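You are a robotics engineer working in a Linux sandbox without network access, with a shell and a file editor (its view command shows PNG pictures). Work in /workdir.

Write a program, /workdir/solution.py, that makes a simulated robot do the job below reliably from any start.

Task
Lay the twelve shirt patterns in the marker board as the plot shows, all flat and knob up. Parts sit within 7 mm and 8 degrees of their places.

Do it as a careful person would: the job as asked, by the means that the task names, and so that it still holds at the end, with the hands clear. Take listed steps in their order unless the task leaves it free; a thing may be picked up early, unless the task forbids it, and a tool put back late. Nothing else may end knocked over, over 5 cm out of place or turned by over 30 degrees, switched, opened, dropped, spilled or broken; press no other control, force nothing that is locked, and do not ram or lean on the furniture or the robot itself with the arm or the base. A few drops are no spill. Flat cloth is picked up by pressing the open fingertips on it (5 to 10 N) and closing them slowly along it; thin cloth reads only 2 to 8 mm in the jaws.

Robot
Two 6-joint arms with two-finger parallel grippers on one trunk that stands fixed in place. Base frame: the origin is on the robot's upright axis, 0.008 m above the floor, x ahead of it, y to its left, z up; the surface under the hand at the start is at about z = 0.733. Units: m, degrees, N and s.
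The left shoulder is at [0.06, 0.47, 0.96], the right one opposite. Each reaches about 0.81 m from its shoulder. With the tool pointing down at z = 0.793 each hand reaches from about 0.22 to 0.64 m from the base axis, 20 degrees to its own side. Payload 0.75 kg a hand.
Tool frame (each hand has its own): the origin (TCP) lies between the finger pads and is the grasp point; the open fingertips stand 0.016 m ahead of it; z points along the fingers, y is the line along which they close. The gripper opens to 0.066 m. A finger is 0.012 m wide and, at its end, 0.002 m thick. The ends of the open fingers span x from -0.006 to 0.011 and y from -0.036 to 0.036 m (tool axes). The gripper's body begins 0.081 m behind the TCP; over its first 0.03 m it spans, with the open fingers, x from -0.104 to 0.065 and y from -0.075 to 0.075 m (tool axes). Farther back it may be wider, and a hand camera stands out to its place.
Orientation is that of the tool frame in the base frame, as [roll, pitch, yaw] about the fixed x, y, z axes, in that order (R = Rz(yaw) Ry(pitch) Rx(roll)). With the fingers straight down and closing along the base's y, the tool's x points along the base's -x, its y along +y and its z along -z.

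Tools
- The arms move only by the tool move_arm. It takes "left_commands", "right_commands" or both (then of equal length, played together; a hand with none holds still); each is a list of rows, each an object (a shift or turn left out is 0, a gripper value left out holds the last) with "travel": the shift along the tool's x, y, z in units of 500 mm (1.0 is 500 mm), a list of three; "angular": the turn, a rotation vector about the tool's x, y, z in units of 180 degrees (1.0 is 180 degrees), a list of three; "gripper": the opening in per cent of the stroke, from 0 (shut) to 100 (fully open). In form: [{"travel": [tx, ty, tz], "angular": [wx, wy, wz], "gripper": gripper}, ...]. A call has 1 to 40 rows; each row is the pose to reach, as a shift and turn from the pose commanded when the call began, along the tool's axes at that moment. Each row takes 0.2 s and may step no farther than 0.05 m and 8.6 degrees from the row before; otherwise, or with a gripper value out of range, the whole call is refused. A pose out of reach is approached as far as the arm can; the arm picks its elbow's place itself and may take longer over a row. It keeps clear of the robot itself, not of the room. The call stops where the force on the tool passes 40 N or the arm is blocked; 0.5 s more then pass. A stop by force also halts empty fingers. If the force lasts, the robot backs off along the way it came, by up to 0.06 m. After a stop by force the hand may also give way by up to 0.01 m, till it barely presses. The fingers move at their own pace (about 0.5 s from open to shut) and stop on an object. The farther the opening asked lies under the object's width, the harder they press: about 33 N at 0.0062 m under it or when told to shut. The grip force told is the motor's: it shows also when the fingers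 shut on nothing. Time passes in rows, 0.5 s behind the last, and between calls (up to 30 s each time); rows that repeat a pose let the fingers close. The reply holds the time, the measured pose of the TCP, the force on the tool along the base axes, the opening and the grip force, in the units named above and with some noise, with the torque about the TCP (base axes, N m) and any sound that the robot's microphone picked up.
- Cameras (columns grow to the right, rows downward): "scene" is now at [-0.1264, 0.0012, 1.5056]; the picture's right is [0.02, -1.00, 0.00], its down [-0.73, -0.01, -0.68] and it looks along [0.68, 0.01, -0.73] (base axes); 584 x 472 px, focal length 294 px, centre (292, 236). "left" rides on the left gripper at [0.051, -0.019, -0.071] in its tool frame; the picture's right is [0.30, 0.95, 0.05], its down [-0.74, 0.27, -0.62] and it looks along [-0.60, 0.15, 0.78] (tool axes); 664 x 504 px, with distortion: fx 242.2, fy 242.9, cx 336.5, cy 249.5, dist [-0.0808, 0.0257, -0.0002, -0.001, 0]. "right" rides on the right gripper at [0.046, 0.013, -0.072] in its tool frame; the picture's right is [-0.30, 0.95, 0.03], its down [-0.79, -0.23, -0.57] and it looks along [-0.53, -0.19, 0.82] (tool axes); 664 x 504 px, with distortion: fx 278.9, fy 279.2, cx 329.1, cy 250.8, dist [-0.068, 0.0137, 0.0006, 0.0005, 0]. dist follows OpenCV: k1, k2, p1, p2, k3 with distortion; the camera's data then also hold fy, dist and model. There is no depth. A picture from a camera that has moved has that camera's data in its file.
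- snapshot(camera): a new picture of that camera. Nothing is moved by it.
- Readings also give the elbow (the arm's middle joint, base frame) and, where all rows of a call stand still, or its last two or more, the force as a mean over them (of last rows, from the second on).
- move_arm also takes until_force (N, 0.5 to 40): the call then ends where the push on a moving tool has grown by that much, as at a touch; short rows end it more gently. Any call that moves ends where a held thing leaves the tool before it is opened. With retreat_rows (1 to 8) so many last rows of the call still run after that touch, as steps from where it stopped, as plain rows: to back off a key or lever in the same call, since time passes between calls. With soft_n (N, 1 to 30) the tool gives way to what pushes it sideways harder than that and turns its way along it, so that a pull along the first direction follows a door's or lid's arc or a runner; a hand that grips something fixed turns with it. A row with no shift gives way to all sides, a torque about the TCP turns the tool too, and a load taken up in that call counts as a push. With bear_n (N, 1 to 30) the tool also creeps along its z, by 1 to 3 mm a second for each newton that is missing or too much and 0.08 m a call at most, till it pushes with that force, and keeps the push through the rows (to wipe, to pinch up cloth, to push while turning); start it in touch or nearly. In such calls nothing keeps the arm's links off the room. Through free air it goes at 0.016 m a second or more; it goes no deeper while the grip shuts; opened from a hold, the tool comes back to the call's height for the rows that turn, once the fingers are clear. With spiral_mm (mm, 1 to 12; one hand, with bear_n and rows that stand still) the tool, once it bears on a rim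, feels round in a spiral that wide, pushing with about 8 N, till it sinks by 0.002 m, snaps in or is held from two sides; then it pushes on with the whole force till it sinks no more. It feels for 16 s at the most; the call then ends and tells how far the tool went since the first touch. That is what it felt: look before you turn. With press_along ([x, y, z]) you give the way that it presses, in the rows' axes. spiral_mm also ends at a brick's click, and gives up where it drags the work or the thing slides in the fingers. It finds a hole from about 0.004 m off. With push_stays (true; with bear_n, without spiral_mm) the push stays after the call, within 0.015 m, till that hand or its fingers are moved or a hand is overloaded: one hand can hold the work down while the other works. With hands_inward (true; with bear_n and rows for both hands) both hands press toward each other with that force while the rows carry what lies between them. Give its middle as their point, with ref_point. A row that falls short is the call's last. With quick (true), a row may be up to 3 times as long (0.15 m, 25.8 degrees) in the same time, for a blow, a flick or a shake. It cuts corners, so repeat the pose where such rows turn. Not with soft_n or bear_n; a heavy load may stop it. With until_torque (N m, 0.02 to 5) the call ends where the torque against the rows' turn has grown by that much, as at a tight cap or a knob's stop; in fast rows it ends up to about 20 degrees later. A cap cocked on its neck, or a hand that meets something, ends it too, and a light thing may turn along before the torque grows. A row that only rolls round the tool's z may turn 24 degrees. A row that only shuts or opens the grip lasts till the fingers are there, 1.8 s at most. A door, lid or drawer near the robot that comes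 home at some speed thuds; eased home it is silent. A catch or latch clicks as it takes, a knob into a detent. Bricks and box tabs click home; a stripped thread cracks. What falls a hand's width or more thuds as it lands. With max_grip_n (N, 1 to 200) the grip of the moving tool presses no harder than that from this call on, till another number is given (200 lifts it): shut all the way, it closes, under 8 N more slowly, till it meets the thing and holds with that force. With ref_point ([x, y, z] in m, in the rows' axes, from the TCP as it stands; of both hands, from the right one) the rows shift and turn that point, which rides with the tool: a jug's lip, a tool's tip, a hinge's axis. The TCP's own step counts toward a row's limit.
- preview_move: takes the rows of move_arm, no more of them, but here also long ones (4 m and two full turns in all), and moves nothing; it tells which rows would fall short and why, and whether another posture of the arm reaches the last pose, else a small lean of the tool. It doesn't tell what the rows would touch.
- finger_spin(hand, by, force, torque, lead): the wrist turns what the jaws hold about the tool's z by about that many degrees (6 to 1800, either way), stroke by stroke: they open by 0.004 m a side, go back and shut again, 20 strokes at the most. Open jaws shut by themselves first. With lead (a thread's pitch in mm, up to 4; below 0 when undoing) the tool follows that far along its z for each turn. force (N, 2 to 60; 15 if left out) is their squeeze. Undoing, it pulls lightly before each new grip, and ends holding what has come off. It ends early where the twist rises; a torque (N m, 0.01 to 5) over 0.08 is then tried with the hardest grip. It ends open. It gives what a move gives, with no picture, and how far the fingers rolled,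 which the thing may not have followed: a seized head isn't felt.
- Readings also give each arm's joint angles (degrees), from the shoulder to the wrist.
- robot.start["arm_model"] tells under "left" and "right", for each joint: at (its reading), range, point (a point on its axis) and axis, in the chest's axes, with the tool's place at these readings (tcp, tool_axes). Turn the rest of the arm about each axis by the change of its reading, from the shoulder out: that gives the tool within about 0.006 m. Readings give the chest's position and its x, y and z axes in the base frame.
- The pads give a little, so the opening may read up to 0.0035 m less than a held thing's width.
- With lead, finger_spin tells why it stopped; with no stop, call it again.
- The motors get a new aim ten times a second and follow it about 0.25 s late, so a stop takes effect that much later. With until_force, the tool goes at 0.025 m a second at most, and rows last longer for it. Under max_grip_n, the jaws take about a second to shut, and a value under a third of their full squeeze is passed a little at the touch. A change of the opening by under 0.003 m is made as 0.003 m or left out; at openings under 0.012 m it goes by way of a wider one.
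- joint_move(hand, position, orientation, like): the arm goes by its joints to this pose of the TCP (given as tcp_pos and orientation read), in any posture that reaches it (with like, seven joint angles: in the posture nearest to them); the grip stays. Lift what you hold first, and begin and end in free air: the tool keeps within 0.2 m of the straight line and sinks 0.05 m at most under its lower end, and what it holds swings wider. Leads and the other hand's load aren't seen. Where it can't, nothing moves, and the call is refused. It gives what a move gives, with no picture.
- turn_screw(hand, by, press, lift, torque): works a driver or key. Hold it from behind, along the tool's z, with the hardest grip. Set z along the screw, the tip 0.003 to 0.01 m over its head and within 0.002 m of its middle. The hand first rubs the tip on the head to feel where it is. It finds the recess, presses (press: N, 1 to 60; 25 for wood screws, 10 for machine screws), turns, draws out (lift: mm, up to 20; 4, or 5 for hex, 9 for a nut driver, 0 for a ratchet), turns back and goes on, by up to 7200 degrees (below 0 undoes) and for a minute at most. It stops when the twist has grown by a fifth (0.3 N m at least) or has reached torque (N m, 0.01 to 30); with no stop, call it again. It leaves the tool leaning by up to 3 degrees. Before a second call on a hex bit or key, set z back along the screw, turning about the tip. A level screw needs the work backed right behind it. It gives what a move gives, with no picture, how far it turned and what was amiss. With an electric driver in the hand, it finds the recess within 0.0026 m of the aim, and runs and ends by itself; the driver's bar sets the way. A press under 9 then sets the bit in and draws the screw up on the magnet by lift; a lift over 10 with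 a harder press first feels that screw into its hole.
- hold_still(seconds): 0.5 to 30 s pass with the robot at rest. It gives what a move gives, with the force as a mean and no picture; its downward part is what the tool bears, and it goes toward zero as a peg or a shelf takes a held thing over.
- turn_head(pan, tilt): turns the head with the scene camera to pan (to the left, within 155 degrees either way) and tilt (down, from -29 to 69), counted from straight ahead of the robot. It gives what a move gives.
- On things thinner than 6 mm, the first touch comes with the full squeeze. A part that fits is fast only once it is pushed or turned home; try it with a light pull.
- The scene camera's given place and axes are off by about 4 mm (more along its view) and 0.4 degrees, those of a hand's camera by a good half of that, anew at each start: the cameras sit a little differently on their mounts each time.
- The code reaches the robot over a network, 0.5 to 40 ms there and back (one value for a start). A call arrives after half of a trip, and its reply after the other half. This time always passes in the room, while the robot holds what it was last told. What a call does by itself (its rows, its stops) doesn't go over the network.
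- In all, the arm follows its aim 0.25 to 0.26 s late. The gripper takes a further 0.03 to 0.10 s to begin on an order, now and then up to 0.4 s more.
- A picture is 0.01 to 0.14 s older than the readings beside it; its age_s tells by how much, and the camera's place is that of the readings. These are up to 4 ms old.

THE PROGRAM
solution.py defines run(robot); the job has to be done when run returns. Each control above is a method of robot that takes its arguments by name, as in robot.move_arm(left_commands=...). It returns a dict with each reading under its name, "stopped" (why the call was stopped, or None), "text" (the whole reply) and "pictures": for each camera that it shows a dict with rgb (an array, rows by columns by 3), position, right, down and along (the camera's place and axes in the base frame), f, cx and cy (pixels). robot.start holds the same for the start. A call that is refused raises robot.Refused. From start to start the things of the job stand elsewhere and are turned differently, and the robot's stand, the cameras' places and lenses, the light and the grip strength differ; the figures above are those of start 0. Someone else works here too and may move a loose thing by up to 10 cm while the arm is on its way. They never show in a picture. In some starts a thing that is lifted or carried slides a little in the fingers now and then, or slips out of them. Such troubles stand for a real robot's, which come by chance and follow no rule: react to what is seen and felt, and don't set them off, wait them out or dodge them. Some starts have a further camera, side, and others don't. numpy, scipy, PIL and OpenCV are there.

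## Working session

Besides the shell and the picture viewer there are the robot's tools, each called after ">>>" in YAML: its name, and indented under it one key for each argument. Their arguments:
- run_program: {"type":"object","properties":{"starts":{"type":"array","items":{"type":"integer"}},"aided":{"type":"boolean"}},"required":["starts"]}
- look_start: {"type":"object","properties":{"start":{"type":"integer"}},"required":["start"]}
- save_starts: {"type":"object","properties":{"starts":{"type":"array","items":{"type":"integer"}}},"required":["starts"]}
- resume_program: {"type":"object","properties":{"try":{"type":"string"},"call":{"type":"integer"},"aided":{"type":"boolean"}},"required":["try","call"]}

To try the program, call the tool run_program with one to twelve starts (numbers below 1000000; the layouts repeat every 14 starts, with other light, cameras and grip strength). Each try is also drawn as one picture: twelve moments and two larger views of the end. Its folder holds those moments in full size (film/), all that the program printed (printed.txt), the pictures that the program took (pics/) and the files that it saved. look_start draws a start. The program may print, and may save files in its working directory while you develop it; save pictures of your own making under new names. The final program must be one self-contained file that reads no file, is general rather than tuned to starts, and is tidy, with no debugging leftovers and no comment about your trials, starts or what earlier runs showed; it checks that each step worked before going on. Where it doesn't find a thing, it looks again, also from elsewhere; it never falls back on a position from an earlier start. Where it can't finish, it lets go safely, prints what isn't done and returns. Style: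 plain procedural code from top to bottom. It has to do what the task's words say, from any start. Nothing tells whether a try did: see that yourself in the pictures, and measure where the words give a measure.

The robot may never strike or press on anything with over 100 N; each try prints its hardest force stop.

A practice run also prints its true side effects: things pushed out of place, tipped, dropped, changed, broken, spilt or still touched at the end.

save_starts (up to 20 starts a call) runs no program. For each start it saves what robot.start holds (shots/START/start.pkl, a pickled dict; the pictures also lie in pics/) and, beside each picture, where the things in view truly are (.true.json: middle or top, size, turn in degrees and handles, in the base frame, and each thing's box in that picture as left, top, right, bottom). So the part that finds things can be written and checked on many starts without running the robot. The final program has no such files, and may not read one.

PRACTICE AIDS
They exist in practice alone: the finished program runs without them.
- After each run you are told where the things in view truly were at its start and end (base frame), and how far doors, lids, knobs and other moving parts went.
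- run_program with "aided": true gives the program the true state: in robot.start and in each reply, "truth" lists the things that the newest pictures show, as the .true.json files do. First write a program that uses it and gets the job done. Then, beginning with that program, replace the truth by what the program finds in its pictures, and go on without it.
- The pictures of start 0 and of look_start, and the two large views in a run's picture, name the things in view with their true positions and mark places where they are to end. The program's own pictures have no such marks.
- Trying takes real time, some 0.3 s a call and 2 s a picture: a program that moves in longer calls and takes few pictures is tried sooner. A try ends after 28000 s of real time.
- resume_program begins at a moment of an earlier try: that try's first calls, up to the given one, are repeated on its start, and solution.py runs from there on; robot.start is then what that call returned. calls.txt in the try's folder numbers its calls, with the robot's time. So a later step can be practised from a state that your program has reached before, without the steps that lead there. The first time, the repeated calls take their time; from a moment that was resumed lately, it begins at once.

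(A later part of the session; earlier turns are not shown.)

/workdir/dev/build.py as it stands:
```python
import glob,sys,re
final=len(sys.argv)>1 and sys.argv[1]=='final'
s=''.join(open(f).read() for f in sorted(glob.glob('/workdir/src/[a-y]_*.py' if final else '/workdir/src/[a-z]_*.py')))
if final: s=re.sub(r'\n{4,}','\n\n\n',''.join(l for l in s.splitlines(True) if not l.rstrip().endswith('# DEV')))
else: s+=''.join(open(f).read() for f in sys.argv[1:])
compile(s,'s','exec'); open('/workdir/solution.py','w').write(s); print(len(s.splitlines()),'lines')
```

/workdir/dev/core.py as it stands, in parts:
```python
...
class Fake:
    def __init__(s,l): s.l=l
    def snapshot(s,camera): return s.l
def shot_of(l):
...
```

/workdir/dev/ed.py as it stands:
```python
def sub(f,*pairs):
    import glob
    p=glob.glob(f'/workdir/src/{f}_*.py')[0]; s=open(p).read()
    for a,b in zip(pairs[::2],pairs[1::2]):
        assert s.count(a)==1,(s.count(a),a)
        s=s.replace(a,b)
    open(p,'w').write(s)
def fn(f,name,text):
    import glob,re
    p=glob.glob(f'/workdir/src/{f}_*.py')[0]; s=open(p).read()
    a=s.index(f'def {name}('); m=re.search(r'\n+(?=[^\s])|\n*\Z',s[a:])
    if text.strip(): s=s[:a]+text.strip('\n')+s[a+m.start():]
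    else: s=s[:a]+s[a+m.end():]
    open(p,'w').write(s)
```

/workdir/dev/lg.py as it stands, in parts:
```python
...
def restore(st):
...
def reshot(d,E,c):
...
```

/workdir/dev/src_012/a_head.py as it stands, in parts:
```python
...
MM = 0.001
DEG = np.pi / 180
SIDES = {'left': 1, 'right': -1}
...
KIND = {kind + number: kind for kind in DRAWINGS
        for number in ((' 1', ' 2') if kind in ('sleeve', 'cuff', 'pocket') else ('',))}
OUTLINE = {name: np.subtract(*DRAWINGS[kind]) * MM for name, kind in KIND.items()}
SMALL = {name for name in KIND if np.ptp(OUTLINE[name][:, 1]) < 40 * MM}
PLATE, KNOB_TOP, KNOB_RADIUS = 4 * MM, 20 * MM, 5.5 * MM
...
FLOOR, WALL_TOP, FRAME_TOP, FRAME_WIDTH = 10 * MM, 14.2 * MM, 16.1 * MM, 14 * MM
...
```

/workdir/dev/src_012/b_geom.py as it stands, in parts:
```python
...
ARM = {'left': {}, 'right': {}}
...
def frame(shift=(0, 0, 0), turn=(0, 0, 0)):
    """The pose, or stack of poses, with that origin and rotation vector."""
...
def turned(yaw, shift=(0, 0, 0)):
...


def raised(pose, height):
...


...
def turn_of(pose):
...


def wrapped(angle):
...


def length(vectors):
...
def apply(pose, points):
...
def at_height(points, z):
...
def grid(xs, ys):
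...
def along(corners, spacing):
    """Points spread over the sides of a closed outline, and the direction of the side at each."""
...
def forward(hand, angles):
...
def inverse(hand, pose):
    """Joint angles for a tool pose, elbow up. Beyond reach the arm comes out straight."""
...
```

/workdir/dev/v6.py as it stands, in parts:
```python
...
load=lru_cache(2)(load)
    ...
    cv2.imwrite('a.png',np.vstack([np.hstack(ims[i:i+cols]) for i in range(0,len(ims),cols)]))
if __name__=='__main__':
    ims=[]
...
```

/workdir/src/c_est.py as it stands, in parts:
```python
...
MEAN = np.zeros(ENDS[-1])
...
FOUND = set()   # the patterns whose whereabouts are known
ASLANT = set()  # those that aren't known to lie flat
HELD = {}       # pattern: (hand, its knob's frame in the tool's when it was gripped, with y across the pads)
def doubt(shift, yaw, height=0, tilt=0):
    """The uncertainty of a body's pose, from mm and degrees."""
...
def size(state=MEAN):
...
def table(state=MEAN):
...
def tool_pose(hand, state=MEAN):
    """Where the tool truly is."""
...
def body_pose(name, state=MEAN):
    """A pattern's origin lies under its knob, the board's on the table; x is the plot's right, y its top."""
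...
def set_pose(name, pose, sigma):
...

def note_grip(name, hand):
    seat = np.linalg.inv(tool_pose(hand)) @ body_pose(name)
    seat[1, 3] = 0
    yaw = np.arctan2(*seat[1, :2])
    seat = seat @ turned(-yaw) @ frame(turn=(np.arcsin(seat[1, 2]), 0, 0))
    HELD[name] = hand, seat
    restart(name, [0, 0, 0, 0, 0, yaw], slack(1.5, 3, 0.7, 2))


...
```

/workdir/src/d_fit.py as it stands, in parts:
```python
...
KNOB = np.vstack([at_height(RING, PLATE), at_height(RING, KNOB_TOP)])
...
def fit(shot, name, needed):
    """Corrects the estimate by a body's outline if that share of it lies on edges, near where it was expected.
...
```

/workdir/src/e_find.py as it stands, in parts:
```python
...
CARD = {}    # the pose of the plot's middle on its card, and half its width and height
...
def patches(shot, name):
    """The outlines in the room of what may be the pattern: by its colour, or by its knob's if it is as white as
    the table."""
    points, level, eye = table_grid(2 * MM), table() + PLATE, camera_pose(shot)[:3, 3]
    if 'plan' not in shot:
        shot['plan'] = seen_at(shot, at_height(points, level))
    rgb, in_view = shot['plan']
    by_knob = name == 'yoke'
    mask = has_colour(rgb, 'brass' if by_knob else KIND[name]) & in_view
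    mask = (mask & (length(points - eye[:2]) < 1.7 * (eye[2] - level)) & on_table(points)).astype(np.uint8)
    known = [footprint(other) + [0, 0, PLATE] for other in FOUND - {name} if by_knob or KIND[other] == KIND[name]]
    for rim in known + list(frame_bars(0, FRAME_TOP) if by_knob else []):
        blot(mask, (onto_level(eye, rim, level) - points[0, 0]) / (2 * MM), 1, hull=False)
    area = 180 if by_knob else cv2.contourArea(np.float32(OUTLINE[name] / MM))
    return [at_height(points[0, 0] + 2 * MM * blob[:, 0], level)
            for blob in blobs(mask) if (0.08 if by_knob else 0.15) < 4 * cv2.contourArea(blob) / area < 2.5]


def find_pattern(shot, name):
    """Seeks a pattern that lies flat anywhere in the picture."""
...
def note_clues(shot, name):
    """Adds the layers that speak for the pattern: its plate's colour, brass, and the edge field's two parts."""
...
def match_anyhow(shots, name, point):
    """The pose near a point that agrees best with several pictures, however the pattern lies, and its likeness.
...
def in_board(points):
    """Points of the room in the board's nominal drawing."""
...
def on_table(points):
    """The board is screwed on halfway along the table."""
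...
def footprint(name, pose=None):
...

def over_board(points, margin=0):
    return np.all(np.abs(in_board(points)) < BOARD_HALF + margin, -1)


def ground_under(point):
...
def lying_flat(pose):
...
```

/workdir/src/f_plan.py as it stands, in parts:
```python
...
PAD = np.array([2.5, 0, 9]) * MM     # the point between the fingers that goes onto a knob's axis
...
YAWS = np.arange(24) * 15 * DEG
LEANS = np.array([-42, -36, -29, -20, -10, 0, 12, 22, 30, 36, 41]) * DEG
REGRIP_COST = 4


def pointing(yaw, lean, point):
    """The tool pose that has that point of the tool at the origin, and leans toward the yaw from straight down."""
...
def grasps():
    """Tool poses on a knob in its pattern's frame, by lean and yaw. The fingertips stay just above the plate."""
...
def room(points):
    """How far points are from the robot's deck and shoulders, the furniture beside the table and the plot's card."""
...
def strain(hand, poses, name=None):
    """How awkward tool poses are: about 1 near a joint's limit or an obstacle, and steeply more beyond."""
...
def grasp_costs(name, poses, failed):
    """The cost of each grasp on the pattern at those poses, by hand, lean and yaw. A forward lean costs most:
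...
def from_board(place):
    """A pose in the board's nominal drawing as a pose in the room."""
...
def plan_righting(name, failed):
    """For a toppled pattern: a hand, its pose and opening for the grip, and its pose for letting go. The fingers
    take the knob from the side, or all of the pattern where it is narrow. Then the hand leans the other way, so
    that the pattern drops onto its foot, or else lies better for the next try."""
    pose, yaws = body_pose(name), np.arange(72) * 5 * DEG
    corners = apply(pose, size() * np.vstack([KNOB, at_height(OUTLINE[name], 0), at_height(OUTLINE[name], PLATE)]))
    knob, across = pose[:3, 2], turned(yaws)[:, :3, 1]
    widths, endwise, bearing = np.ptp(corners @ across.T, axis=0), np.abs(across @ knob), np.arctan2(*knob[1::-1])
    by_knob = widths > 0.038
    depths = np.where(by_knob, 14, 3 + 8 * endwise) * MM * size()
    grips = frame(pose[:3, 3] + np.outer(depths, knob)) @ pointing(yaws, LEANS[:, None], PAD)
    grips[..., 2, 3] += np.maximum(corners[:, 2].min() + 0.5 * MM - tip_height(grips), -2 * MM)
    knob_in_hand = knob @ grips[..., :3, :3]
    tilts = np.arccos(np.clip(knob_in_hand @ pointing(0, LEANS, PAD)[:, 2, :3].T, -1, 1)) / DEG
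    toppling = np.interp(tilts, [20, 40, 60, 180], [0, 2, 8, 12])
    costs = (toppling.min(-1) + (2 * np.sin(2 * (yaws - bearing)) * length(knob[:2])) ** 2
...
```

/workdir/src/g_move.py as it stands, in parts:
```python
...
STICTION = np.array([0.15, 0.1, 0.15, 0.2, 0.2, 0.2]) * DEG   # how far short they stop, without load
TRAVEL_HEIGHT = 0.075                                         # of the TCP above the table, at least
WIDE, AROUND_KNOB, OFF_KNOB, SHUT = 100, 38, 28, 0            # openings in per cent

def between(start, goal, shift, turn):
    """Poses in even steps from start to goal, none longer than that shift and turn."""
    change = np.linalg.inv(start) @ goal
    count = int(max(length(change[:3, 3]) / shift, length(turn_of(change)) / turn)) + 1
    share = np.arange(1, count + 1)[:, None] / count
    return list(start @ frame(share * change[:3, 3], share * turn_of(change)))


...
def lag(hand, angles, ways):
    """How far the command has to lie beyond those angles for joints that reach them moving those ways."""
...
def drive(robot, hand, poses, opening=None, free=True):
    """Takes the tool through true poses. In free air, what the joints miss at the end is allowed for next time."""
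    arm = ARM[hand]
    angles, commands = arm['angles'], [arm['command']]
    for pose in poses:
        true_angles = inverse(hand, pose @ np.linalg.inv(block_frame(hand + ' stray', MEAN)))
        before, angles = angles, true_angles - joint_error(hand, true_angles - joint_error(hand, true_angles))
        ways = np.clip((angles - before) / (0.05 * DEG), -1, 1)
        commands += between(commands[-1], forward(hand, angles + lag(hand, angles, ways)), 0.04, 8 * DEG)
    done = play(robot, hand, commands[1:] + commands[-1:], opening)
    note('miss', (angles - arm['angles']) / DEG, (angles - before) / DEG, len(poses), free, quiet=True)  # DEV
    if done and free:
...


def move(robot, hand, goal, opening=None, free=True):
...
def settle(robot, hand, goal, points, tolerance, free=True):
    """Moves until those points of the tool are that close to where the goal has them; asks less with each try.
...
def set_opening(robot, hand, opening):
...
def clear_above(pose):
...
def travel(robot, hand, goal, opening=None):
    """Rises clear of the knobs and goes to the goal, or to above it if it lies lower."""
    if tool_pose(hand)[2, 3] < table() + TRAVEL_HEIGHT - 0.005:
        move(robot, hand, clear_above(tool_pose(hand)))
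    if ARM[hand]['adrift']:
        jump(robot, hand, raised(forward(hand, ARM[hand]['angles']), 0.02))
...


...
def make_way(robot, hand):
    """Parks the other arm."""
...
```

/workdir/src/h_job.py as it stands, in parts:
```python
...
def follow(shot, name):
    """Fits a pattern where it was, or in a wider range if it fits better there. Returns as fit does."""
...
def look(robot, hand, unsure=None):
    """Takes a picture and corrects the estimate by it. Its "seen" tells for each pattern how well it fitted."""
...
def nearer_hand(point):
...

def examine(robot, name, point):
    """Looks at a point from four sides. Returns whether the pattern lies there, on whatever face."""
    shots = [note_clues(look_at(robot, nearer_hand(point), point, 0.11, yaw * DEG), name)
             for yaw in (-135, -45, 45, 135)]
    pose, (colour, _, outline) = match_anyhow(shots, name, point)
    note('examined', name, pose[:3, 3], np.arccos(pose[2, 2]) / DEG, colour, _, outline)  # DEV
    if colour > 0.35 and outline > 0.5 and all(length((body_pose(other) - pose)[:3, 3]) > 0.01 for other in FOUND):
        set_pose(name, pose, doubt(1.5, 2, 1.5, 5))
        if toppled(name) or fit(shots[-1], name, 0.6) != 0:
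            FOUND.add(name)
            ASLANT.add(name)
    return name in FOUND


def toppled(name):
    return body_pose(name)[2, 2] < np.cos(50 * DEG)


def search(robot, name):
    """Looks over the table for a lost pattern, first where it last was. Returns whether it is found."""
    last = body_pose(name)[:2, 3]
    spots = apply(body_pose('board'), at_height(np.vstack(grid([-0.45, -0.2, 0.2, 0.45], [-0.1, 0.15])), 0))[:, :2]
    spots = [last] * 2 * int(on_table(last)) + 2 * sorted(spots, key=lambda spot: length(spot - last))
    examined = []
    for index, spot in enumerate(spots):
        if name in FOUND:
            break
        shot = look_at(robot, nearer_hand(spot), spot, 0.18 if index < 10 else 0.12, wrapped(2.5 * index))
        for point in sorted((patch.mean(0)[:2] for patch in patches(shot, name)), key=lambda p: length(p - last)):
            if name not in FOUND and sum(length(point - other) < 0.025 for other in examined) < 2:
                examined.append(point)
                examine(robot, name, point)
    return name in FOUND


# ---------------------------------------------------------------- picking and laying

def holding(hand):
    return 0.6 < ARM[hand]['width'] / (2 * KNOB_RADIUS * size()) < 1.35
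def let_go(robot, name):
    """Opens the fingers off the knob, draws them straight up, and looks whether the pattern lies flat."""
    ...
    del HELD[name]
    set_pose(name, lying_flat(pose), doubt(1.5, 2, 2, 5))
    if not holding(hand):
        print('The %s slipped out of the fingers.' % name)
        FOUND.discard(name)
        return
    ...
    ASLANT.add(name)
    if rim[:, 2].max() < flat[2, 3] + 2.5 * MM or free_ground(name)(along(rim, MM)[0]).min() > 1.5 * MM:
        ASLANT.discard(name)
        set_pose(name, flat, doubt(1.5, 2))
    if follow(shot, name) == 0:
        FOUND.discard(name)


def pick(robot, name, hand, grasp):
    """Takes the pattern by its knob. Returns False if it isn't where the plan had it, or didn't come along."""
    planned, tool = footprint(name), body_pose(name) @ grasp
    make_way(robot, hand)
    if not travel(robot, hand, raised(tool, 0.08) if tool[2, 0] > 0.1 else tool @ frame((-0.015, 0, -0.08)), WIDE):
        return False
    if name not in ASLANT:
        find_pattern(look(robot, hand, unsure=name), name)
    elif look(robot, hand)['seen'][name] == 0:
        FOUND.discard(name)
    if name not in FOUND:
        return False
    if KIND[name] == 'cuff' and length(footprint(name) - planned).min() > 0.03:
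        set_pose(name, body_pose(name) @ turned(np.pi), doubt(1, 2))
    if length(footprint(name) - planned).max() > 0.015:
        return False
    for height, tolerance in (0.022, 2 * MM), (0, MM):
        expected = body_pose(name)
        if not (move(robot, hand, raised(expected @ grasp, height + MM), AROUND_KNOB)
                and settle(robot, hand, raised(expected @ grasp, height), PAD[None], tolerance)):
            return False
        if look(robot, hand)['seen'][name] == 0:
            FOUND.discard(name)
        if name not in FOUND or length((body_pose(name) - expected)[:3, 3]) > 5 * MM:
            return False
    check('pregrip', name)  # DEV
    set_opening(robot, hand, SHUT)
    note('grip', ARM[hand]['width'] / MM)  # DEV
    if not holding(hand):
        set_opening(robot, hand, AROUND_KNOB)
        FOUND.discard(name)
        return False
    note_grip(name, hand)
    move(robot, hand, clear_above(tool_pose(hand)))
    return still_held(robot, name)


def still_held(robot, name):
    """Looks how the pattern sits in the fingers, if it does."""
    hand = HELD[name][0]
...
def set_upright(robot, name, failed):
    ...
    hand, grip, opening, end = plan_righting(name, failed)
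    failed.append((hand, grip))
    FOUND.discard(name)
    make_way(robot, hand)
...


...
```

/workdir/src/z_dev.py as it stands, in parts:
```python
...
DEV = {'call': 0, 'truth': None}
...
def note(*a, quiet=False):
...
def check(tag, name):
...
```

```bash
cd /workdir/dev; cat > v9.py <<'EOF'
from v6 import *
import core
out=[]
def shots_at(r,V):
    d,E=load(r); S=[]
    for c in V:
        s=reshot(d,E,c); st=[e for e in E if e[0]=='fits' and e[1]==c]
        if st: MEAN[:]=st[0][4]['MEAN']
        s['pose']=real_cp(s); S.append(s)
    return S
if __name__=='__main__':
  for r in ['014_start%d'%k for k in (4,8,9,10,12,13)]:
    d,E=load(r); SN=[e[1] for e in E if e[0]=='call' and e[2]=='snapshot']
    for e in E:
        if e[0]=='note' and e[2][0]=='examined':
            n,p,tilt,c,b,o=e[2][1:]
            V=[k for k in SN if k<=e[1]][-4:]
            T=[t for x in E if x[0]=='call' and x[1] in V for t in x[4].get('truth',[]) if t['name']==KIND[n].replace('left ','').replace('right ','')+' pattern']
            dist=min([length(t['centre'][:2]-p[:2]) for t in T],default=1)
            out.append((r,n,p[:2],V,dist<.03))
  for r,n,p,V,t in cases:
    if length(np.array(t['centre'][:2])-p)<.1: out.append((r,n,np.array(t['centre'][:2])+[.01,-.01],V,True))
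  pickle.dump(out,open('exam.pkl','wb')); print(len(out))
  res=[]
  for k,(r,n,p,V,ok) in enumerate(out):
    if not ok and n!='yoke' and k%3: continue
    S=shots_at(r,V); FOUND.discard(n)
    for s in S: note_clues(s,n)
    P,l=match_anyhow(S,n,p)
    pts=apply(P,size()*np.vstack([KNOB,at_height(along(OUTLINE[n],.004)[0],0),at_height(OUTLINE[n],PLATE)]))
    g=ground_under(pts); onf=over_board(pts,FRAME_WIDTH-.002)&~over_board(pts,.002); g=np.where(onf,table()+FRAME_TOP*size(),g)
    res.append((k,P,l))
    print(k,r[4:],n,int(ok),'tilt %.0f'%(np.arccos(P[2,2])/DEG),l,'low %.1f %.1f'%((pts[:,2]-g).min()/MM,(pts[:,2]-ground_under(pts)).min()/MM),flush=True)
  pickle.dump(res,open('exam_res.pkl','wb'))
EOF
timeout 570 python3 v9.py > o1.txt; grep -v yoke o1.txt | awk '{print}' | cut -c1-90; grep yoke o1.txt
```

```text
131
1 start4 pocket 1 1 tilt 1 [ 0.98  0.95  0.94] low 2.5 2.5
3 start8 pocket 2 0 tilt 91 [ 0.08  0.99  0.5 ] low -18.5 -18.5
6 start8 pocket 2 0 tilt 84 [ 0.    0.99  0.5 ] low -25.1 -19.4
9 start8 pocket 2 0 tilt 82 [ 0.13  0.    0.03] low -20.9 -20.9
12 start8 pocket 2 0 tilt 55 [ 0.59  0.    0.38] low 0.3 0.3
15 start8 pocket 2 0 tilt 84 [ 0.    0.99  0.49] low -23.9 -18.2
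18 start8 pocket 2 0 tilt 84 [ 0.09  0.95  0.5 ] low -24.9 -19.1
21 start8 pocket 2 0 tilt 92 [ 0.    0.75  0.67] low -15.1 -15.1
22 start8 pocket 2 1 tilt 4 [ 1.    1.    0.82] low 0.7 0.7
23 start8 cuff 2 1 tilt 7 [ 0.92  0.93  0.9 ] low -0.2 -0.2
32 start9 cuff 2 1 tilt 4 [ 0.92  0.97  0.91] low -1.2 -1.2
33 start9 pocket 1 1 tilt 3 [ 0.95  0.97  0.95] low 1.9 1.9
35 start9 collar stand 1 tilt 9 [ 0.94  0.94  0.69] low 0.4 0.4
36 start9 collar stand 1 tilt 3 [ 0.94  0.83  0.69] low 0.8 0.8
37 start10 collar 1 tilt 5 [ 0.94  0.94  0.87] low -0.5 -0.5
38 start10 pocket 1 1 tilt 7 [ 0.86  0.94  0.88] low 0.3 0.3
41 start12 collar stand 1 tilt 5 [ 0.9   1.    0.68] low -0.1 -0.1
42 start12 cuff 2 1 tilt 4 [ 0.95  0.96  0.87] low -0.3 -0.3
45 start12 pocket 1 0 tilt 110 [ 0.    0.49  0.7 ] low -5.3 -4.7
48 start12 pocket 1 1 tilt 1 [ 0.92  0.98  0.77] low 0.2 0.2
51 start12 pocket 2 0 tilt 78 [ 0.01  0.87  0.56] low -25.8 -14.7
54 start12 pocket 2 0 tilt 61 [ 0.65  0.    0.42] low -19.7 -19.7
57 start12 pocket 2 0 tilt 36 [ 0.52  0.    0.47] low -14.5 -14.5
60 start12 pocket 2 0 tilt 65 [ 0.79  0.    0.37] low 19.6 19.6
61 start12 pocket 2 1 tilt 4 [ 0.95  0.88  0.81] low 2.2 2.2
62 start12 cuff 2 1 tilt 4 [ 0.88  1.    0.85] low -1.6 -1.6
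65 start13 pocket 2 1 tilt 1 [ 0.94  0.94  0.87] low 2.1 2.1
66 start13 pocket 2 1 tilt 2 [ 0.94  0.97  0.86] low 1.8 1.8
83 start10 cuff 1 1 tilt 2 [ 0.9   0.91  0.88] low 0.1 0.1
84 start10 pocket 1 1 tilt 3 [ 0.96  0.97  0.88] low 1.8 8.1
85 start10 pocket 2 1 tilt 8 [ 0.75  0.72  0.72] low 0.8 8.5
86 start10 cuff 2 1 tilt 5 [ 0.93  0.96  0.88] low -0.9 -0.9
87 start10 collar stand 1 tilt 5 [ 0.82  0.91  0.63] low -0.8 -0.8
88 start10 collar 1 tilt 6 [ 0.92  0.95  0.85] low 0.2 0.2
90 start10 sleeve 1 1 tilt 15 [ 0.97  0.8   0.87] low -0.0 -0.0
91 start10 right front 1 tilt 8 [ 0.96  0.81  0.9 ] low -0.1 4.3
92 start12 cuff 2 1 tilt 5 [ 0.91  0.95  0.88] low 0.4 0.4
93 start12 collar stand 1 tilt 5 [ 0.92  1.    0.73] low 0.5 0.5
94 start12 collar 1 tilt 95 [ 0.9   1.    0.73] low -0.4 -0.4
96 start12 right front 1 tilt 1 [ 0.96  1.    0.92] low -1.4 4.3
97 start12 sleeve 1 1 tilt 21 [ 0.98  0.81  0.84] low -1.0 -1.0
98 start13 pocket 2 1 tilt 63 [ 0.62  0.    0.53] low 0.4 0.4
99 start13 cuff 1 1 tilt 1 [ 0.93  0.96  0.9 ] low 1.0 1.0
100 start13 collar stand 1 tilt 2 [ 0.89  0.94  0.75] low -0.3 -0.3
101 start13 collar 1 tilt 96 [ 1.    0.85  0.86] low 1.4 1.4
103 start13 right front 1 tilt 1 [ 0.97  0.82  0.89] low 0.8 7.0
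104 start13 sleeve 1 1 tilt 5 [ 0.97  0.82  0.83] low -0.4 0.4
105 start4 cuff 1 1 tilt 12 [ 0.83  0.69  0.75] low 0.4 0.4
106 start4 pocket 2 1 tilt 5 [ 0.92  0.92  0.83] low 2.0 9.1
107 start4 pocket 1 1 tilt 6 [ 0.92  0.95  0.84] low 1.0 8.2
108 start4 collar stand 1 tilt 94 [ 0.99  0.83  0.79] low -2.8 -2.8
109 start4 collar 1 tilt 97 [ 0.82  1.    0.73] low 1.3 1.3
111 start4 sleeve 1 1 tilt 18 [ 0.94  0.74  0.83] low -1.1 -1.1
112 start4 right front 1 tilt 12 [ 0.91  0.85  0.83] low -0.4 -0.4
113 start8 cuff 2 1 tilt 2 [ 0.9   0.97  0.87] low 0.2 0.2
114 start8 pocket 1 1 tilt 118 [ 1.    0.63  0.78] low 2.1 2.1
115 start8 pocket 2 1 tilt 6 [ 0.91  1.    0.73] low 2.6 2.6
116 start8 cuff 1 1 tilt 113 [ 0.81  0.92  0.7 ] low -0.2 -0.2
117 start8 collar stand 1 tilt 9 [ 0.58  0.64  0.5 ] low -0.2 -0.2
118 start8 collar 1 tilt 4 [ 0.8   0.61  0.73] low 0.1 0.1
120 start8 right front 1 tilt 1 [ 0.92  1.    0.85] low -0.2 5.2
121 start8 sleeve 1 1 tilt 22 [ 0.97  0.72  0.87] low -1.8 -1.8
122 start9 cuff 1 1 tilt 6 [ 0.67  0.93  0.68] low 0.1 0.1
123 start9 pocket 2 1 tilt 4 [ 0.57  0.72  0.5 ] low -0.2 -0.2
124 start9 pocket 1 1 tilt 6 [ 0.88  0.92  0.82] low 0.2 0.2
125 start9 cuff 2 1 tilt 1 [ 0.89  0.96  0.87] low 0.0 0.0
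126 start9 collar stand 1 tilt 6 [ 0.94  0.91  0.74] low 0.8 0.8
127 start9 collar 1 tilt 6 [ 0.73  0.72  0.69] low -2.8 -2.8
129 start9 sleeve 1 1 tilt 16 [ 0.98  0.87  0.88] low -0.4 -0.4
130 start9 right front 1 tilt 8 [ 0.96  0.78  0.92] low 0.5 1.0
0 start4 yoke 1 tilt 6 [ 0.45  1.    0.61] low -0.6 -0.6
24 start9 yoke 0 tilt 116 [ 0.6   0.    0.15] low -36.1 -36.1
25 start9 yoke 0 tilt 95 [ 0.64  0.89  0.29] low -30.5 -30.5
26 start9 yoke 0 tilt 100 [ 0.64  0.99  0.49] low -9.0 -2.4
27 start9 yoke 0 tilt 88 [ 0.54  0.98  0.53] low -17.3 -17.3
28 start9 yoke 0 tilt 121 [ 0.89  0.74  0.51] low -23.2 -9.2
29 start9 yoke 0 tilt 48 [ 0.98  0.65  0.43] low -5.8 -5.8
30 start9 yoke 1 tilt 7 [ 0.88  1.    0.78] low 0.2 0.2
39 start12 yoke 0 tilt 52 [ 0.62  0.75  0.39] low -10.2 -10.2
40 start12 yoke 1 tilt 7 [ 0.91  1.    0.84] low 0.4 0.4
63 start13 yoke 0 tilt 84 [ 0.99  0.37  0.49] low -20.5 -20.5
64 start13 yoke 0 tilt 89 [ 0.87  0.    0.61] low -10.7 -10.7
67 start13 yoke 0 tilt 92 [ 0.    1.    0.41] low -5.7 -5.7
68 start13 yoke 0 tilt 97 [ 0.89  1.    0.33] low -3.6 -3.6
69 start13 yoke 0 tilt 74 [ 0.79  0.    0.78] low -7.2 -7.2
70 start13 yoke 0 tilt 92 [ 0.    0.9   0.32] low -10.4 -10.4
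71 start13 yoke 0 tilt 91 [ 1.    0.96  0.48] low 3.6 3.6
72 start13 yoke 0 tilt 36 [ 1.    0.92  0.75] low 20.1 20.1
73 start13 yoke 0 tilt 26 [ 0.    0.52  0.25] low -5.2 -5.2
74 start13 yoke 0 tilt 36 [ 1.    1.    0.74] low 27.1 27.1
75 start13 yoke 0 tilt 140 [ 1.    0.    0.55] low -14.8 -14.8
76 start13 yoke 0 tilt 77 [ 0.    0.69  0.33] low 1.2 1.2
77 start13 yoke 0 tilt 46 [ 1.    0.9   0.82] low 16.8 16.8
78 start13 yoke 0 tilt 77 [ 0.    0.92  0.33] low 0.4 0.4
79 start13 yoke 0 tilt 35 [ 1.    0.96  0.72] low 22.6 22.6
80 start13 yoke 0 tilt 42 [ 1.    0.    0.55] low -19.0 -19.0
81 start13 yoke 0 tilt 37 [ 1.   1.   0.8] low 24.8 24.8
82 start13 yoke 1 tilt 4 [ 0.38  0.99  0.63] low -0.8 -0.8
89 start10 yoke 1 tilt 120 [ 1.    0.67  0.95] low 0.8 0.8
95 start12 yoke 1 tilt 8 [ 0.93  1.    0.9 ] low -0.1 -0.1
102 start13 yoke 1 tilt 121 [ 0.42  0.78  0.6 ] low 0.9 0.9
110 start4 yoke 1 tilt 122 [ 0.56  0.88  0.62] low 0.1 0.1
119 start8 yoke 1 tilt 123 [ 1.    0.83  0.91] low 2.3 2.3
128 start9 yoke 1 tilt 10 [ 0.74  0.93  0.66] low -0.2 -0.2
```

```bash
cd /workdir/dev; cat > v10.py <<'EOF'
from lg import *
d,E=load('014_start13')
print(E[0][2]['arm_model']['right']['range'])
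for e in E:
    if e[0]=='call' and e[1] in (349,392): print(e[1],e[4]['text'][:900]); print()
restore([e for e in E if e[0]=='call' and e[5] and e[1]<392][-1][5]); print(CARD, body_pose('board'))
for run in '014_start12','014_start8','014_start9','014_start4','014_start10','012_start11','012_start7':
    d,E=load(run)
    print(run,[(e[1],e[2][1],e[2][3],'%.1f %.1f'%e[2][5:7]) for e in E if e[0]=='note' and e[2][0]=='plan' and (e[2][5]>2.5 or e[2][6]>7)])
EOF
python3 v10.py
```

```text
[[-175.0, 175.0], [-104.0, 70.0], [0.0, 0.0], [2.0, 178.0], [-175.0, 175.0], [-105.0, 126.0], [-175.0, 175.0]]
349 clock: 735.4
left_tcp_pos: [0.2871, 0.4665, 1.0507]
left_orientation: [-177.8, -1.0, -176.8]
left_force: [3.4, 0.0, 2.1]
left_torque: [-0.05, -0.09, 0.01]
left_width: 0.066
left_gripper_force: 0.0
left_joint angles: [-1.0, -24.4, 0.0, 115.8, 2.2, 89.5, 2.1]
left_elbow: [-0.0092, 0.469, 1.2579]
right_tcp_pos: [0.6429, -0.0861, 0.8194]
right_orientation: [176.2, 34.7, 177.6]
right_force: [-11.5, -8.9, 2.7]
right_torque: [0.07, -0.06, 0.01]
right_width: 0.066
right_gripper_force: 0.0
right_joint angles: [38.7, 69.5, 0.0, 25.5, -22.6, 57.3, 47.4]
right_elbow: [0.2961, -0.2809, 1.0089]
right hand out of reach, approached as far as the arm can: row 33 (row 33: joint 2 at its end (1 is at the shoulder); short by 0.005 m and 0.0 degrees)
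right joints allow a turn about the tool's z of: [120.0, -220.0]
chest position: [-0.0002, 0.0001, 0.96]
chest axes: [[1.0, 0.0, 0.0], [0.0, 1.0, 0.0], [0.0, 0.

392 clock: 884.2
left_tcp_pos: [0.2874, 0.4665, 1.0509]
left_orientation: [-178.2, -1.2, -176.8]
left_force: [0.0, -0.3, 0.6]
left_torque: [0.0, 0.05, -0.03]
left_width: 0.066
left_gripper_force: 0.1
left_joint angles: [-0.8, -24.2, 0.0, 115.6, 1.9, 89.7, 2.3]
left_elbow: [-0.0089, 0.4691, 1.2581]
right_tcp_pos: [0.5954, -0.1093, 0.7612]
right_orientation: [-178.5, 29.5, 179.2]
right_force: [-5.6, -4.5, -1.2]
right_torque: [-0.02, -0.08, 0.03]
right_width: 0.066
right_gripper_force: 0.1
right_joint angles: [40.0, 62.1, 0.0, 49.9, -26.9, 49.1, 55.6]
right_elbow: [0.284, -0.282, 1.048]
right joints allow a turn about the tool's z of: [120.0, -230.0]
chest position: [-0.0001, -0.0, 0.96]
chest axes: [[1.0, -0.0001, -0.0001], [0.0001, 1.0, 0.0], [0.0001, 0.0, 1.0]]
head pan, tilt: [0.0, 46.9]
stops so far: 1, the hardest at 56 N
stopped in row 3 (right hand): the force on the tool passed its lim

{'pose': array([[ 0.04,  0.48, -0.88,  0.69],
       [-1.  ,  0.05, -0.02,  0.01],
       [ 0.04,  0.87,  0.48,  0.86],
       [ 0.  ,  0.  ,  0.  ,  1.  ]]), 'half': array([ 0.14,  0.12])} [[-0.07  1.    0.    0.41]
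 [-1.   -0.07  0.    0.05]
 [ 0.    0.    1.    0.74]
 [ 0.    0.    0.    1.  ]]
014_start12 [(308, 'cuff 2', -42, '12.4 6.5')]
014_start8 []
014_start9 [(526, 'right front', 36, '3.2 2.8')]
014_start4 []
014_start10 []
012_start11 [(57, 'cuff 1', -29, '1.1 9.4'), (86, 'cuff 1', -42, '3.5 3.4'), (88, 'cuff 1', -42, '5.5 3.4'), (90, 'cuff 1', 0, '0.1 8.9'), (114, 'cuff 1', 0, '0.1 8.9'), (135, 'cuff 1', 0, '0.1 8.9'), (154, 'cuff 1', 0, '0.1 8.9'), (314, 'collar stand', -29, '1.1 8.2'), (496, 'right front', -42, '2.8 2.1'), (1109, 'cuff 1', -42, '3.5 5.4'), (1111, 'cuff 1', -42, '5.5 5.4'), (1113, 'cuff 1', 0, '0.1 11.0'), (1139, 'cuff 1', -42, '5.1 5.4')]
012_start7 [(497, 'back', -36, '1.8 7.3')]
```

View /workdir/runs/014_start13/film.png

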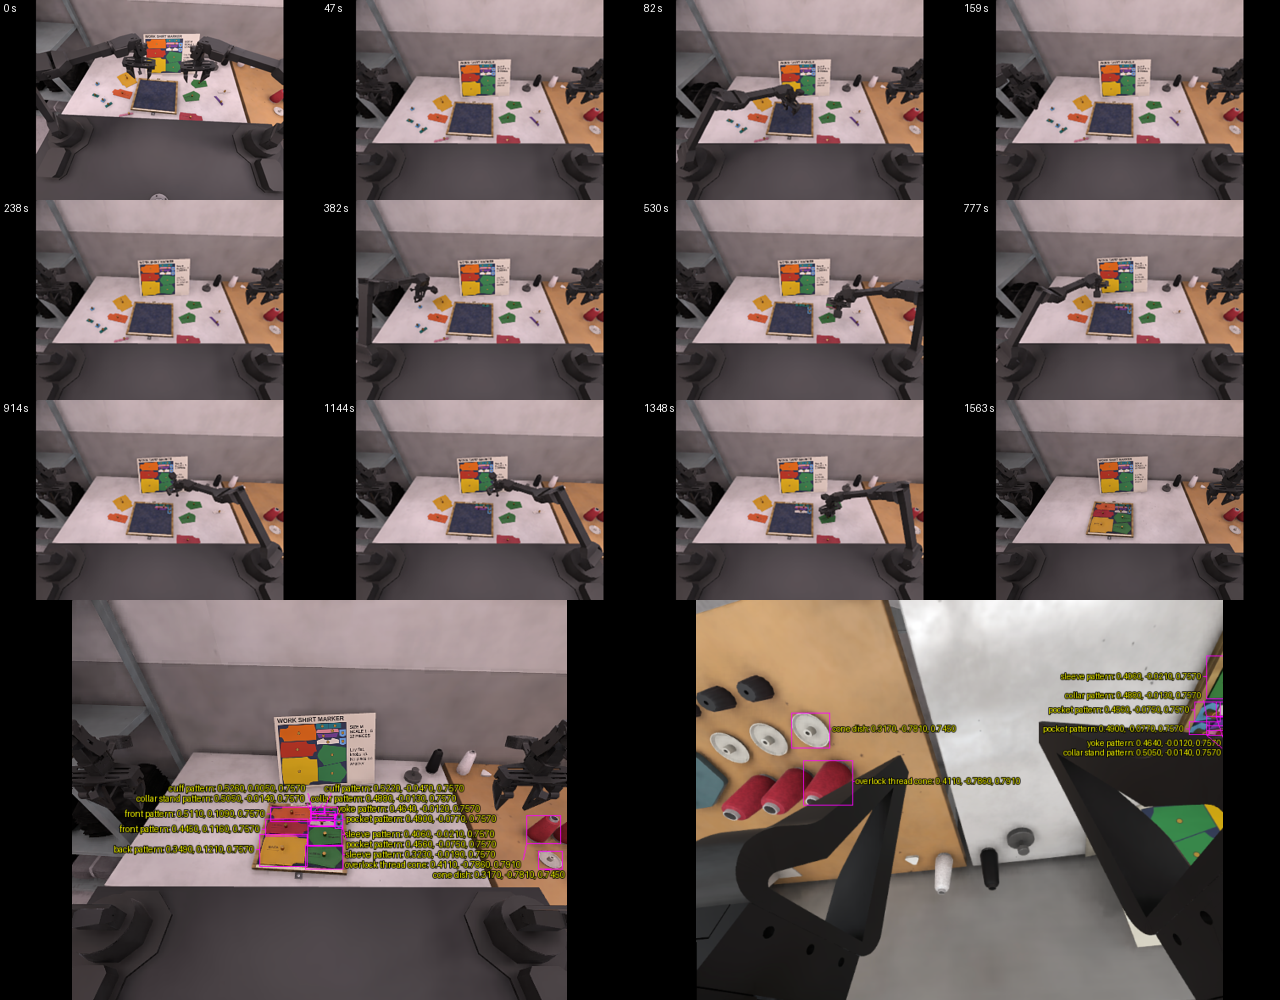

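```bash
cd /workdir/dev; cat > v10.py <<'EOF'
from lg import *
d,E=load('014_start13')
restore([e for e in E if e[0]=='call' and e[5] and e[1]<392][-1][5])
for e in E:
    if e[0]=='call' and e[1] in (389,391,392,394,496,498,499):
        print(e[1],e[2],e[4]['clock'],e[4]['right_tcp_pos'],e[4]['right_orientation'],e[4]['right_joint angles'])
        if e[2]=='joint_move': print(e[3]); c=frame(e[3]['position'],Rotation.from_euler('xyz',e[3]['orientation'],degrees=True).as_rotvec())
        if e[1] in (392,499):
            for r in e[3]['right_commands'][:6]+e[3]['right_commands'][-1:]:
                p=c@frame(np.array(r['travel'])*.5,np.array(r['angular'])*np.pi); print('   ',p[:3,3]*1e3,inverse('right',p)/DEG)
            print(e[4]['text'][880:])
EOF
python3 v10.py
```

```text
389 move_arm 882.2 [0.6369, -0.0741, 0.8296] [175.2, 35.2, 176.6] [39.9, 69.5, 0.0, 23.8, -23.0, 58.6, 48.9]
391 joint_move 883.1 [0.6356, -0.0754, 0.8439] [175.6, 34.8, 176.7] [39.9, 68.9, 0.0, 22.0, -22.4, 61.3, 47.7]
{'hand': 'right', 'position': [0.636719454575579, -0.07393274793135585, 0.848959310849476], 'orientation': [175.18011085562196, 35.24663946583067, 176.60835313968613], 'like': [39.92358646962744, 69.08406666526227, 0.0, 20.91684862429298, -22.276205982852275, 61.57161786776699, 47.49352727396251]}
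392 move_arm 884.2 [0.5954, -0.1093, 0.7612] [-178.5, 29.5, 179.2] [40.0, 62.1, 0.0, 49.9, -26.9, 49.1, 55.6]
    [609.52 -97.02 859.88] [ 40.02  52.23  52.43 -27.37  47.67  56.33]
    [ 582.32 -120.1   870.81] [ 40.12  42.7   68.83 -31.75  41.2   62.74]
    [ 556.63 -141.13  867.32] [ 40.23  36.81  80.52 -35.8   36.73  68.07]
    [ 530.94 -162.16  863.82] [ 40.35  31.66  90.68 -40.23  33.14  73.65]
    [ 507.85 -181.03  860.83] [ 40.48  27.42  98.95 -44.57  30.49  78.9 ]
    [ 484.76 -199.91  857.84] [ 40.62  23.46 106.63 -49.29  28.28  84.5 ]
    [640.73 -73.23 822.81] [ 39.77  76.24  11.51 -21.87  63.7   46.26]
 tool passed its limit at 56 N (the readings are from after the stop); the commanded pose is now the measured one
394 move_arm 886.0 [0.5949, -0.1084, 0.7951] [-178.1, 28.4, 179.1] [40.0, 59.4, 0.0, 48.1, -24.5, 54.1, 52.7]
496 move_arm 1198.9 [0.6419, -0.0799, 0.8304] [175.2, 35.4, 176.8] [39.2, 69.3, 0.0, 24.2, -22.7, 57.9, 48.0]
498 joint_move 1199.8 [0.641, -0.0802, 0.8445] [175.5, 35.0, 177.1] [39.2, 69.1, 0.0, 21.7, -21.9, 60.8, 46.5]
{'hand': 'right', 'position': [0.6422669465310621, -0.0797327105927928, 0.8500430057044674], 'orientation': [175.1480284111579, 35.44548569538151, 176.79370495641885], 'like': [39.15983294735499, 68.9595279171525, 0.0, 21.037344538274112, -21.934528284126184, 61.05963310212135, 46.540016376685934]}
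499 move_arm 1201.0 [0.5981, -0.116, 0.7598] [-178.7, 29.3, 179.0] [39.3, 61.7, 0.0, 51.1, -26.6, 48.1, 55.2]
    [ 614.05 -101.31  861.94] [ 39.34  51.94  52.73 -27.07  46.88  55.29]
    [ 585.84 -122.89  873.85] [ 39.56  42.27  69.24 -31.56  40.21  61.71]
    [ 559.38 -143.42  870.11] [ 39.72  36.37  80.93 -35.69  35.77  67.17]
    [ 532.92 -163.95  866.37] [ 39.9   31.21  91.12 -40.25  32.22  72.91]
    [ 509.15 -182.39  863.15] [ 40.09  26.97  99.39 -44.71  29.62  78.32]
    [ 485.39 -200.82  859.94] [ 40.31  23.   107.09 -49.56  27.47  84.11]
    [646.74 -79.   824.65] [ 39.07  76.15  11.51 -21.89  63.18  45.71]
 its limit at 56 N (the readings are from after the stop); the commanded pose is now the measured one
```

```bash
cd /workdir/dev; python3 - <<'EOF'
from ed import *
sub('g','''def between(start, goal, shift, turn):
    """Poses in even steps from start to goal, none longer than that shift and turn."""
    change = np.linalg.inv(start) @ goal
    count = int(max(length(change[:3, 3]) / shift, length(turn_of(change)) / turn)) + 1''',
'''def between(start, goal, shift, turn, least=0):
    """Poses in at least so many even steps from start to goal, none longer than that shift and turn."""
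    change = np.linalg.inv(start) @ goal
    count = int(max(length(change[:3, 3]) / shift, length(turn_of(change)) / turn, least)) + 1''',
'''        commands += between(commands[-1], forward(hand, angles + lag(hand, angles, ways)), 0.04, 8 * DEG)
''','''        steps = np.abs(angles - before)[:3].max() / JOINT_STEP
        commands += between(commands[-1], forward(hand, angles + lag(hand, angles, ways)), 0.04, 8 * DEG, steps)
''',
'''TRAVEL_HEIGHT = 0.075 ''','''JOINT_STEP = 4 * DEG                                          # per row; if the shoulder lags, the hand dips
TRAVEL_HEIGHT = 0.075 ''')
sub('e','''def over_board(points, margin=0):''','''def solid(name, pose):
    """Points on all edges of the pattern's plate and knob."""
    rim = np.vstack([OUTLINE[name], along(OUTLINE[name], 4 * MM)[0]])
    return apply(pose, size() * np.vstack([KNOB, at_height(rim, 0), at_height(rim, PLATE)]))


def over_board(points, margin=0):''',
'''    mask = (mask & (length(points - eye[:2]) < 1.7 * (eye[2] - level)) & on_table(points)).astype(np.uint8)
''','''    mask &= (length(points - eye[:2]) < 1.7 * (eye[2] - level)) & (room(at_height(points, level)) > 0)
    mask = np.uint8(mask & on_table(points))
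''')
sub('f','''    corners = apply(pose, size() * np.vstack([KNOB, at_height(OUTLINE[name], 0), at_height(OUTLINE[name], PLATE)]))
    knob, across = pose[:3, 2], turned(yaws)[:, :3, 1]
''','''    corners, knob, across = solid(name, pose), pose[:3, 2], turned(yaws)[:, :3, 1]
''')
fn('h','look_at','''
def look_at(robot, hand, point, distance, yaw=0):
    """Looks down from about that far on a point of the table, or as close to it as the arm gets, with the hand
    at about that yaw."""
    for aim in np.linspace(point, (0.42, 0.25 * SIDES[hand]), 15):
        poses = frame([*aim, table()]) @ pointing(YAWS, LEANS[:, None], (0.02 - 0.3 * distance, 0, distance))
        strains = strain(hand, poses)
        if strains.min() < 0.7:
            break
    cost = 3 * strains + (LEANS[:, None] / (25 * DEG)) ** 2 + wrapped(YAWS - yaw) ** 2
    make_way(robot, hand)
    travel(robot, hand, poses[np.unravel_index(cost.argmin(), cost.shape)], WIDE)
    return look(robot, hand)
''')
fn('h','examine','''
def examine(robot, name, point):
    """Looks at a point from four sides, to find the pattern there on whatever face it lies."""
    shots = [note_clues(look_at(robot, nearer_hand(point), point, 0.11, yaw * DEG), name)
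             for yaw in (-135, -45, 45, 135)]
    pose, scores = match_anyhow(shots, name, point)
    points = solid(name, pose)
    on_frame = over_board(points, FRAME_WIDTH - 2 * MM) & ~over_board(points, 2 * MM)
    resting = -5 * MM < np.min(points[:, 2] - ground_under(points) - on_frame * FRAME_TOP) < 8 * MM
    apart = all(length((body_pose(other) - pose)[:3, 3]) > 0.01 for other in FOUND)
    note('examined', name, pose[:3, 3], np.arccos(pose[2, 2]) / DEG, *scores, resting, apart)  # DEV
    if resting and apart and np.all(scores > ((0.3, 0.5, 0.55) if name == 'yoke' else (0.5, 0.5, 0.45))):
        set_pose(name, pose, doubt(1.5, 2, 1.5, 5))
        if toppled(name) or fit(shots[-1], name, 0.6) != 0:
            FOUND.add(name)
            ASLANT.add(name)
''')
fn('h','search','''
def search(robot, name):
    """Looks over the table for a lost pattern, first where it last was. From the second round on, or if it may
    not lie flat, all that has its colour is examined. Returns whether it is found."""
    last, examined = body_pose(name)[:2, 3], []
    spots = apply(body_pose('board'), at_height(np.vstack(grid([-0.45, -0.2, 0.2, 0.45], [-0.1, 0.15])), 0))[:, :2]
    spots = [last] * 2 * int(on_table(last)) + sorted(spots, key=lambda spot: length(spot - last))
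    for index, spot in enumerate(3 * spots):
        if name in FOUND:
            break
        shot = look_at(robot, nearer_hand(spot), spot, (0.17, 0.12, 0.2)[index // len(spots)], wrapped(2.5 * index))
        for lost in sorted(set(KIND) - FOUND - ASLANT, key=lambda other: (other != name, other)):
            find_pattern(shot, lost)
        points = [patch.mean(0)[:2] for patch in patches(shot, name) if name in ASLANT or index >= len(spots)]
        for point in sorted(points, key=lambda point: length(point - last)):
            if name not in FOUND and sum(length(point - other) < 0.025 for other in examined) < 2:
                examined.append(point)
                examine(robot, name, point)
    return name in FOUND
''')
EOF
grep -n "unsure" ../src/*.py
```

```text
../src/h_job.py:17:def look(robot, hand, unsure=None):
../src/h_job.py:23:    for name in sorted(FOUND - {unsure}, key=lambda name: (name not in HELD, list(KIND).index(name))):
../src/h_job.py:162:        find_pattern(look(robot, hand, unsure=name), name)
```

```bash
cd /workdir/dev; python3 - <<'EOF'
from ed import *
sub('h','def look(robot, hand, unsure=None):','def look(robot, hand):','sorted(FOUND - {unsure}, key','sorted(FOUND, key',
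'''    set_pose(name, lying_flat(pose), doubt(1.5, 2, 2, 5))
    if not holding(hand):''','''    set_pose(name, lying_flat(pose), doubt(1.5, 2, 2, 5))
    ASLANT.add(name)
    if not holding(hand):''',
'''  # DEV
    ASLANT.add(name)
    if rim[:, 2]''','''  # DEV
    if rim[:, 2]''')
fn('h','pick','''
def pick(robot, name, hand, grasp):
    """Takes the pattern by its knob. Returns False if it isn't where the plan had it, or didn't come along."""
    planned, tool = footprint(name), body_pose(name) @ grasp
    viewpoint = raised(tool, 0.08) if tool[2, 0] > 0.1 else tool @ frame((-0.015, 0, -0.08))
    make_way(robot, hand)
    if strain(hand, tool, name) > HOPELESS or not travel(robot, hand, viewpoint, WIDE):
        return False
    if name not in ASLANT:
        FOUND.discard(name)
        find_pattern(look(robot, hand), name)
    elif look(robot, hand)['seen'][name] == 0:
        lose(name)
    if name not in FOUND:
        return False
    if KIND[name] == 'cuff' and length(footprint(name) - planned).min() > 0.03:
        set_pose(name, body_pose(name) @ turned(np.pi), doubt(1, 2))
    if length(footprint(name) - planned).max() > 0.015:
        return False
    for height, tolerance in (0.022, 2 * MM), (0, MM):
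        expected = body_pose(name)
        if not (move(robot, hand, raised(expected @ grasp, height + MM), AROUND_KNOB)
                and settle(robot, hand, raised(expected @ grasp, height), PAD[None], tolerance)):
            return False
        if look(robot, hand)['seen'][name] == 0:
            lose(name)
        if name not in FOUND or length((body_pose(name) - expected)[:3, 3]) > 5 * MM:
            return False
    check('pregrip', name)  # DEV
    set_opening(robot, hand, SHUT)
    note('grip', ARM[hand]['width'] / MM)  # DEV
    if not holding(hand):
        set_opening(robot, hand, AROUND_KNOB)
        lose(name)
        return False
    note_grip(name, hand)
    move(robot, hand, clear_above(tool_pose(hand)))
    return still_held(robot, name)
''')
sub('h','''        print('The %s slipped out of the fingers.' % name)
        FOUND.discard(name)''','''        print('The %s slipped out of the fingers.' % name)
        lose(name)''','''    if follow(shot, name) == 0:
        FOUND.discard(name)''','''    if follow(shot, name) == 0:
        lose(name)''','''    failed.append((hand, grip))
    FOUND.discard(name)''','''    failed.append((hand, grip))
    lose(name)''','''    set_pose(name, lying_flat(pose), doubt(1.5, 2, 2, 5))
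    ASLANT.add(name)
''','''    set_pose(name, lying_flat(pose), doubt(1.5, 2, 2, 5))
''','''  # DEV
    if rim[:, 2]''','''  # DEV
    ASLANT.add(name)
    if rim[:, 2]''')
sub('c','''def note_grip(name, hand):''','''def lose(name):
    FOUND.discard(name)
    ASLANT.add(name)


def note_grip(name, hand):''')
sub('f','REGRIP_COST = 4\n','REGRIP_COST, HOPELESS = 4, 60  # on the scale of strain()\n')
sub('g','''    """Rises clear of the knobs and goes to the goal, or to above it if it lies lower."""
''','''    """Rises clear of the knobs and goes to the goal, or to above it if it lies lower."""
    if strain(hand, goal, next(iter(HELD), None)) > HOPELESS:
        return False
''')
EOF
cat > x_topple.py <<'EOF'


RNG = np.random.default_rng()
real_handle = handle
def handle(robot, name):
    if name not in DEV and name not in ('sleeve 2', 'left front'):
        DEV[name] = 1
        provoke(robot, name)
    real_handle(robot, name)
def provoke(robot, name):
    edge = name not in SMALL or RNG.random() < 0.2
    for attempt in range(3):
        if not search(robot, name): return
        cost = grasp_costs(name, body_pose(name), [])
        if edge:
            side = np.sign(in_board(body_pose(name)[:3, 3])[0])
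            goals = np.array([from_board(turned(RNG.random() * 7, [side * (0.146 + RNG.normal() * 0.008), RNG.uniform(-.12, .06), 0])) for _ in range(6)])
            cost = cost + grasp_costs(name, goals, [])
            k, h, l, y = np.unravel_index(cost.argmin(), cost.shape)
            goal = goals[k] @ grasps()[l, y]
        else:
            cost = cost + cost[:, ::-1] + 20 * (np.abs(LEANS[:, None]) < 35 * DEG) + RNG.random(cost.shape) * 1 + 3 * np.cos(YAWS) ** 2
            h, l, y = np.unravel_index(cost.argmin(), cost.shape)
            goal = body_pose(name) @ grasps()[-1 - l, y]
        if cost.min() > 15: return
        hand = list(ARM)[h]
        if pick(robot, name, hand, grasps()[l, y]): break
        if name in HELD: let_go(robot, name)
    else: return
    travel(robot, hand, goal)
    if not edge: move(robot, hand, raised(tool_pose(hand), table() + 0.022 - solid(name, body_pose(name))[:, 2].min()))
    pose = body_pose(name)
    del HELD[name]; set_pose(name, lying_flat(pose), doubt(2, 2)); lose(name)
    set_opening(robot, hand, WIDE)
    note('dropped', name, pose[:2, 3], edge)
EOF
python3 build.py x_topple.py
```

```text
1603 lines
```

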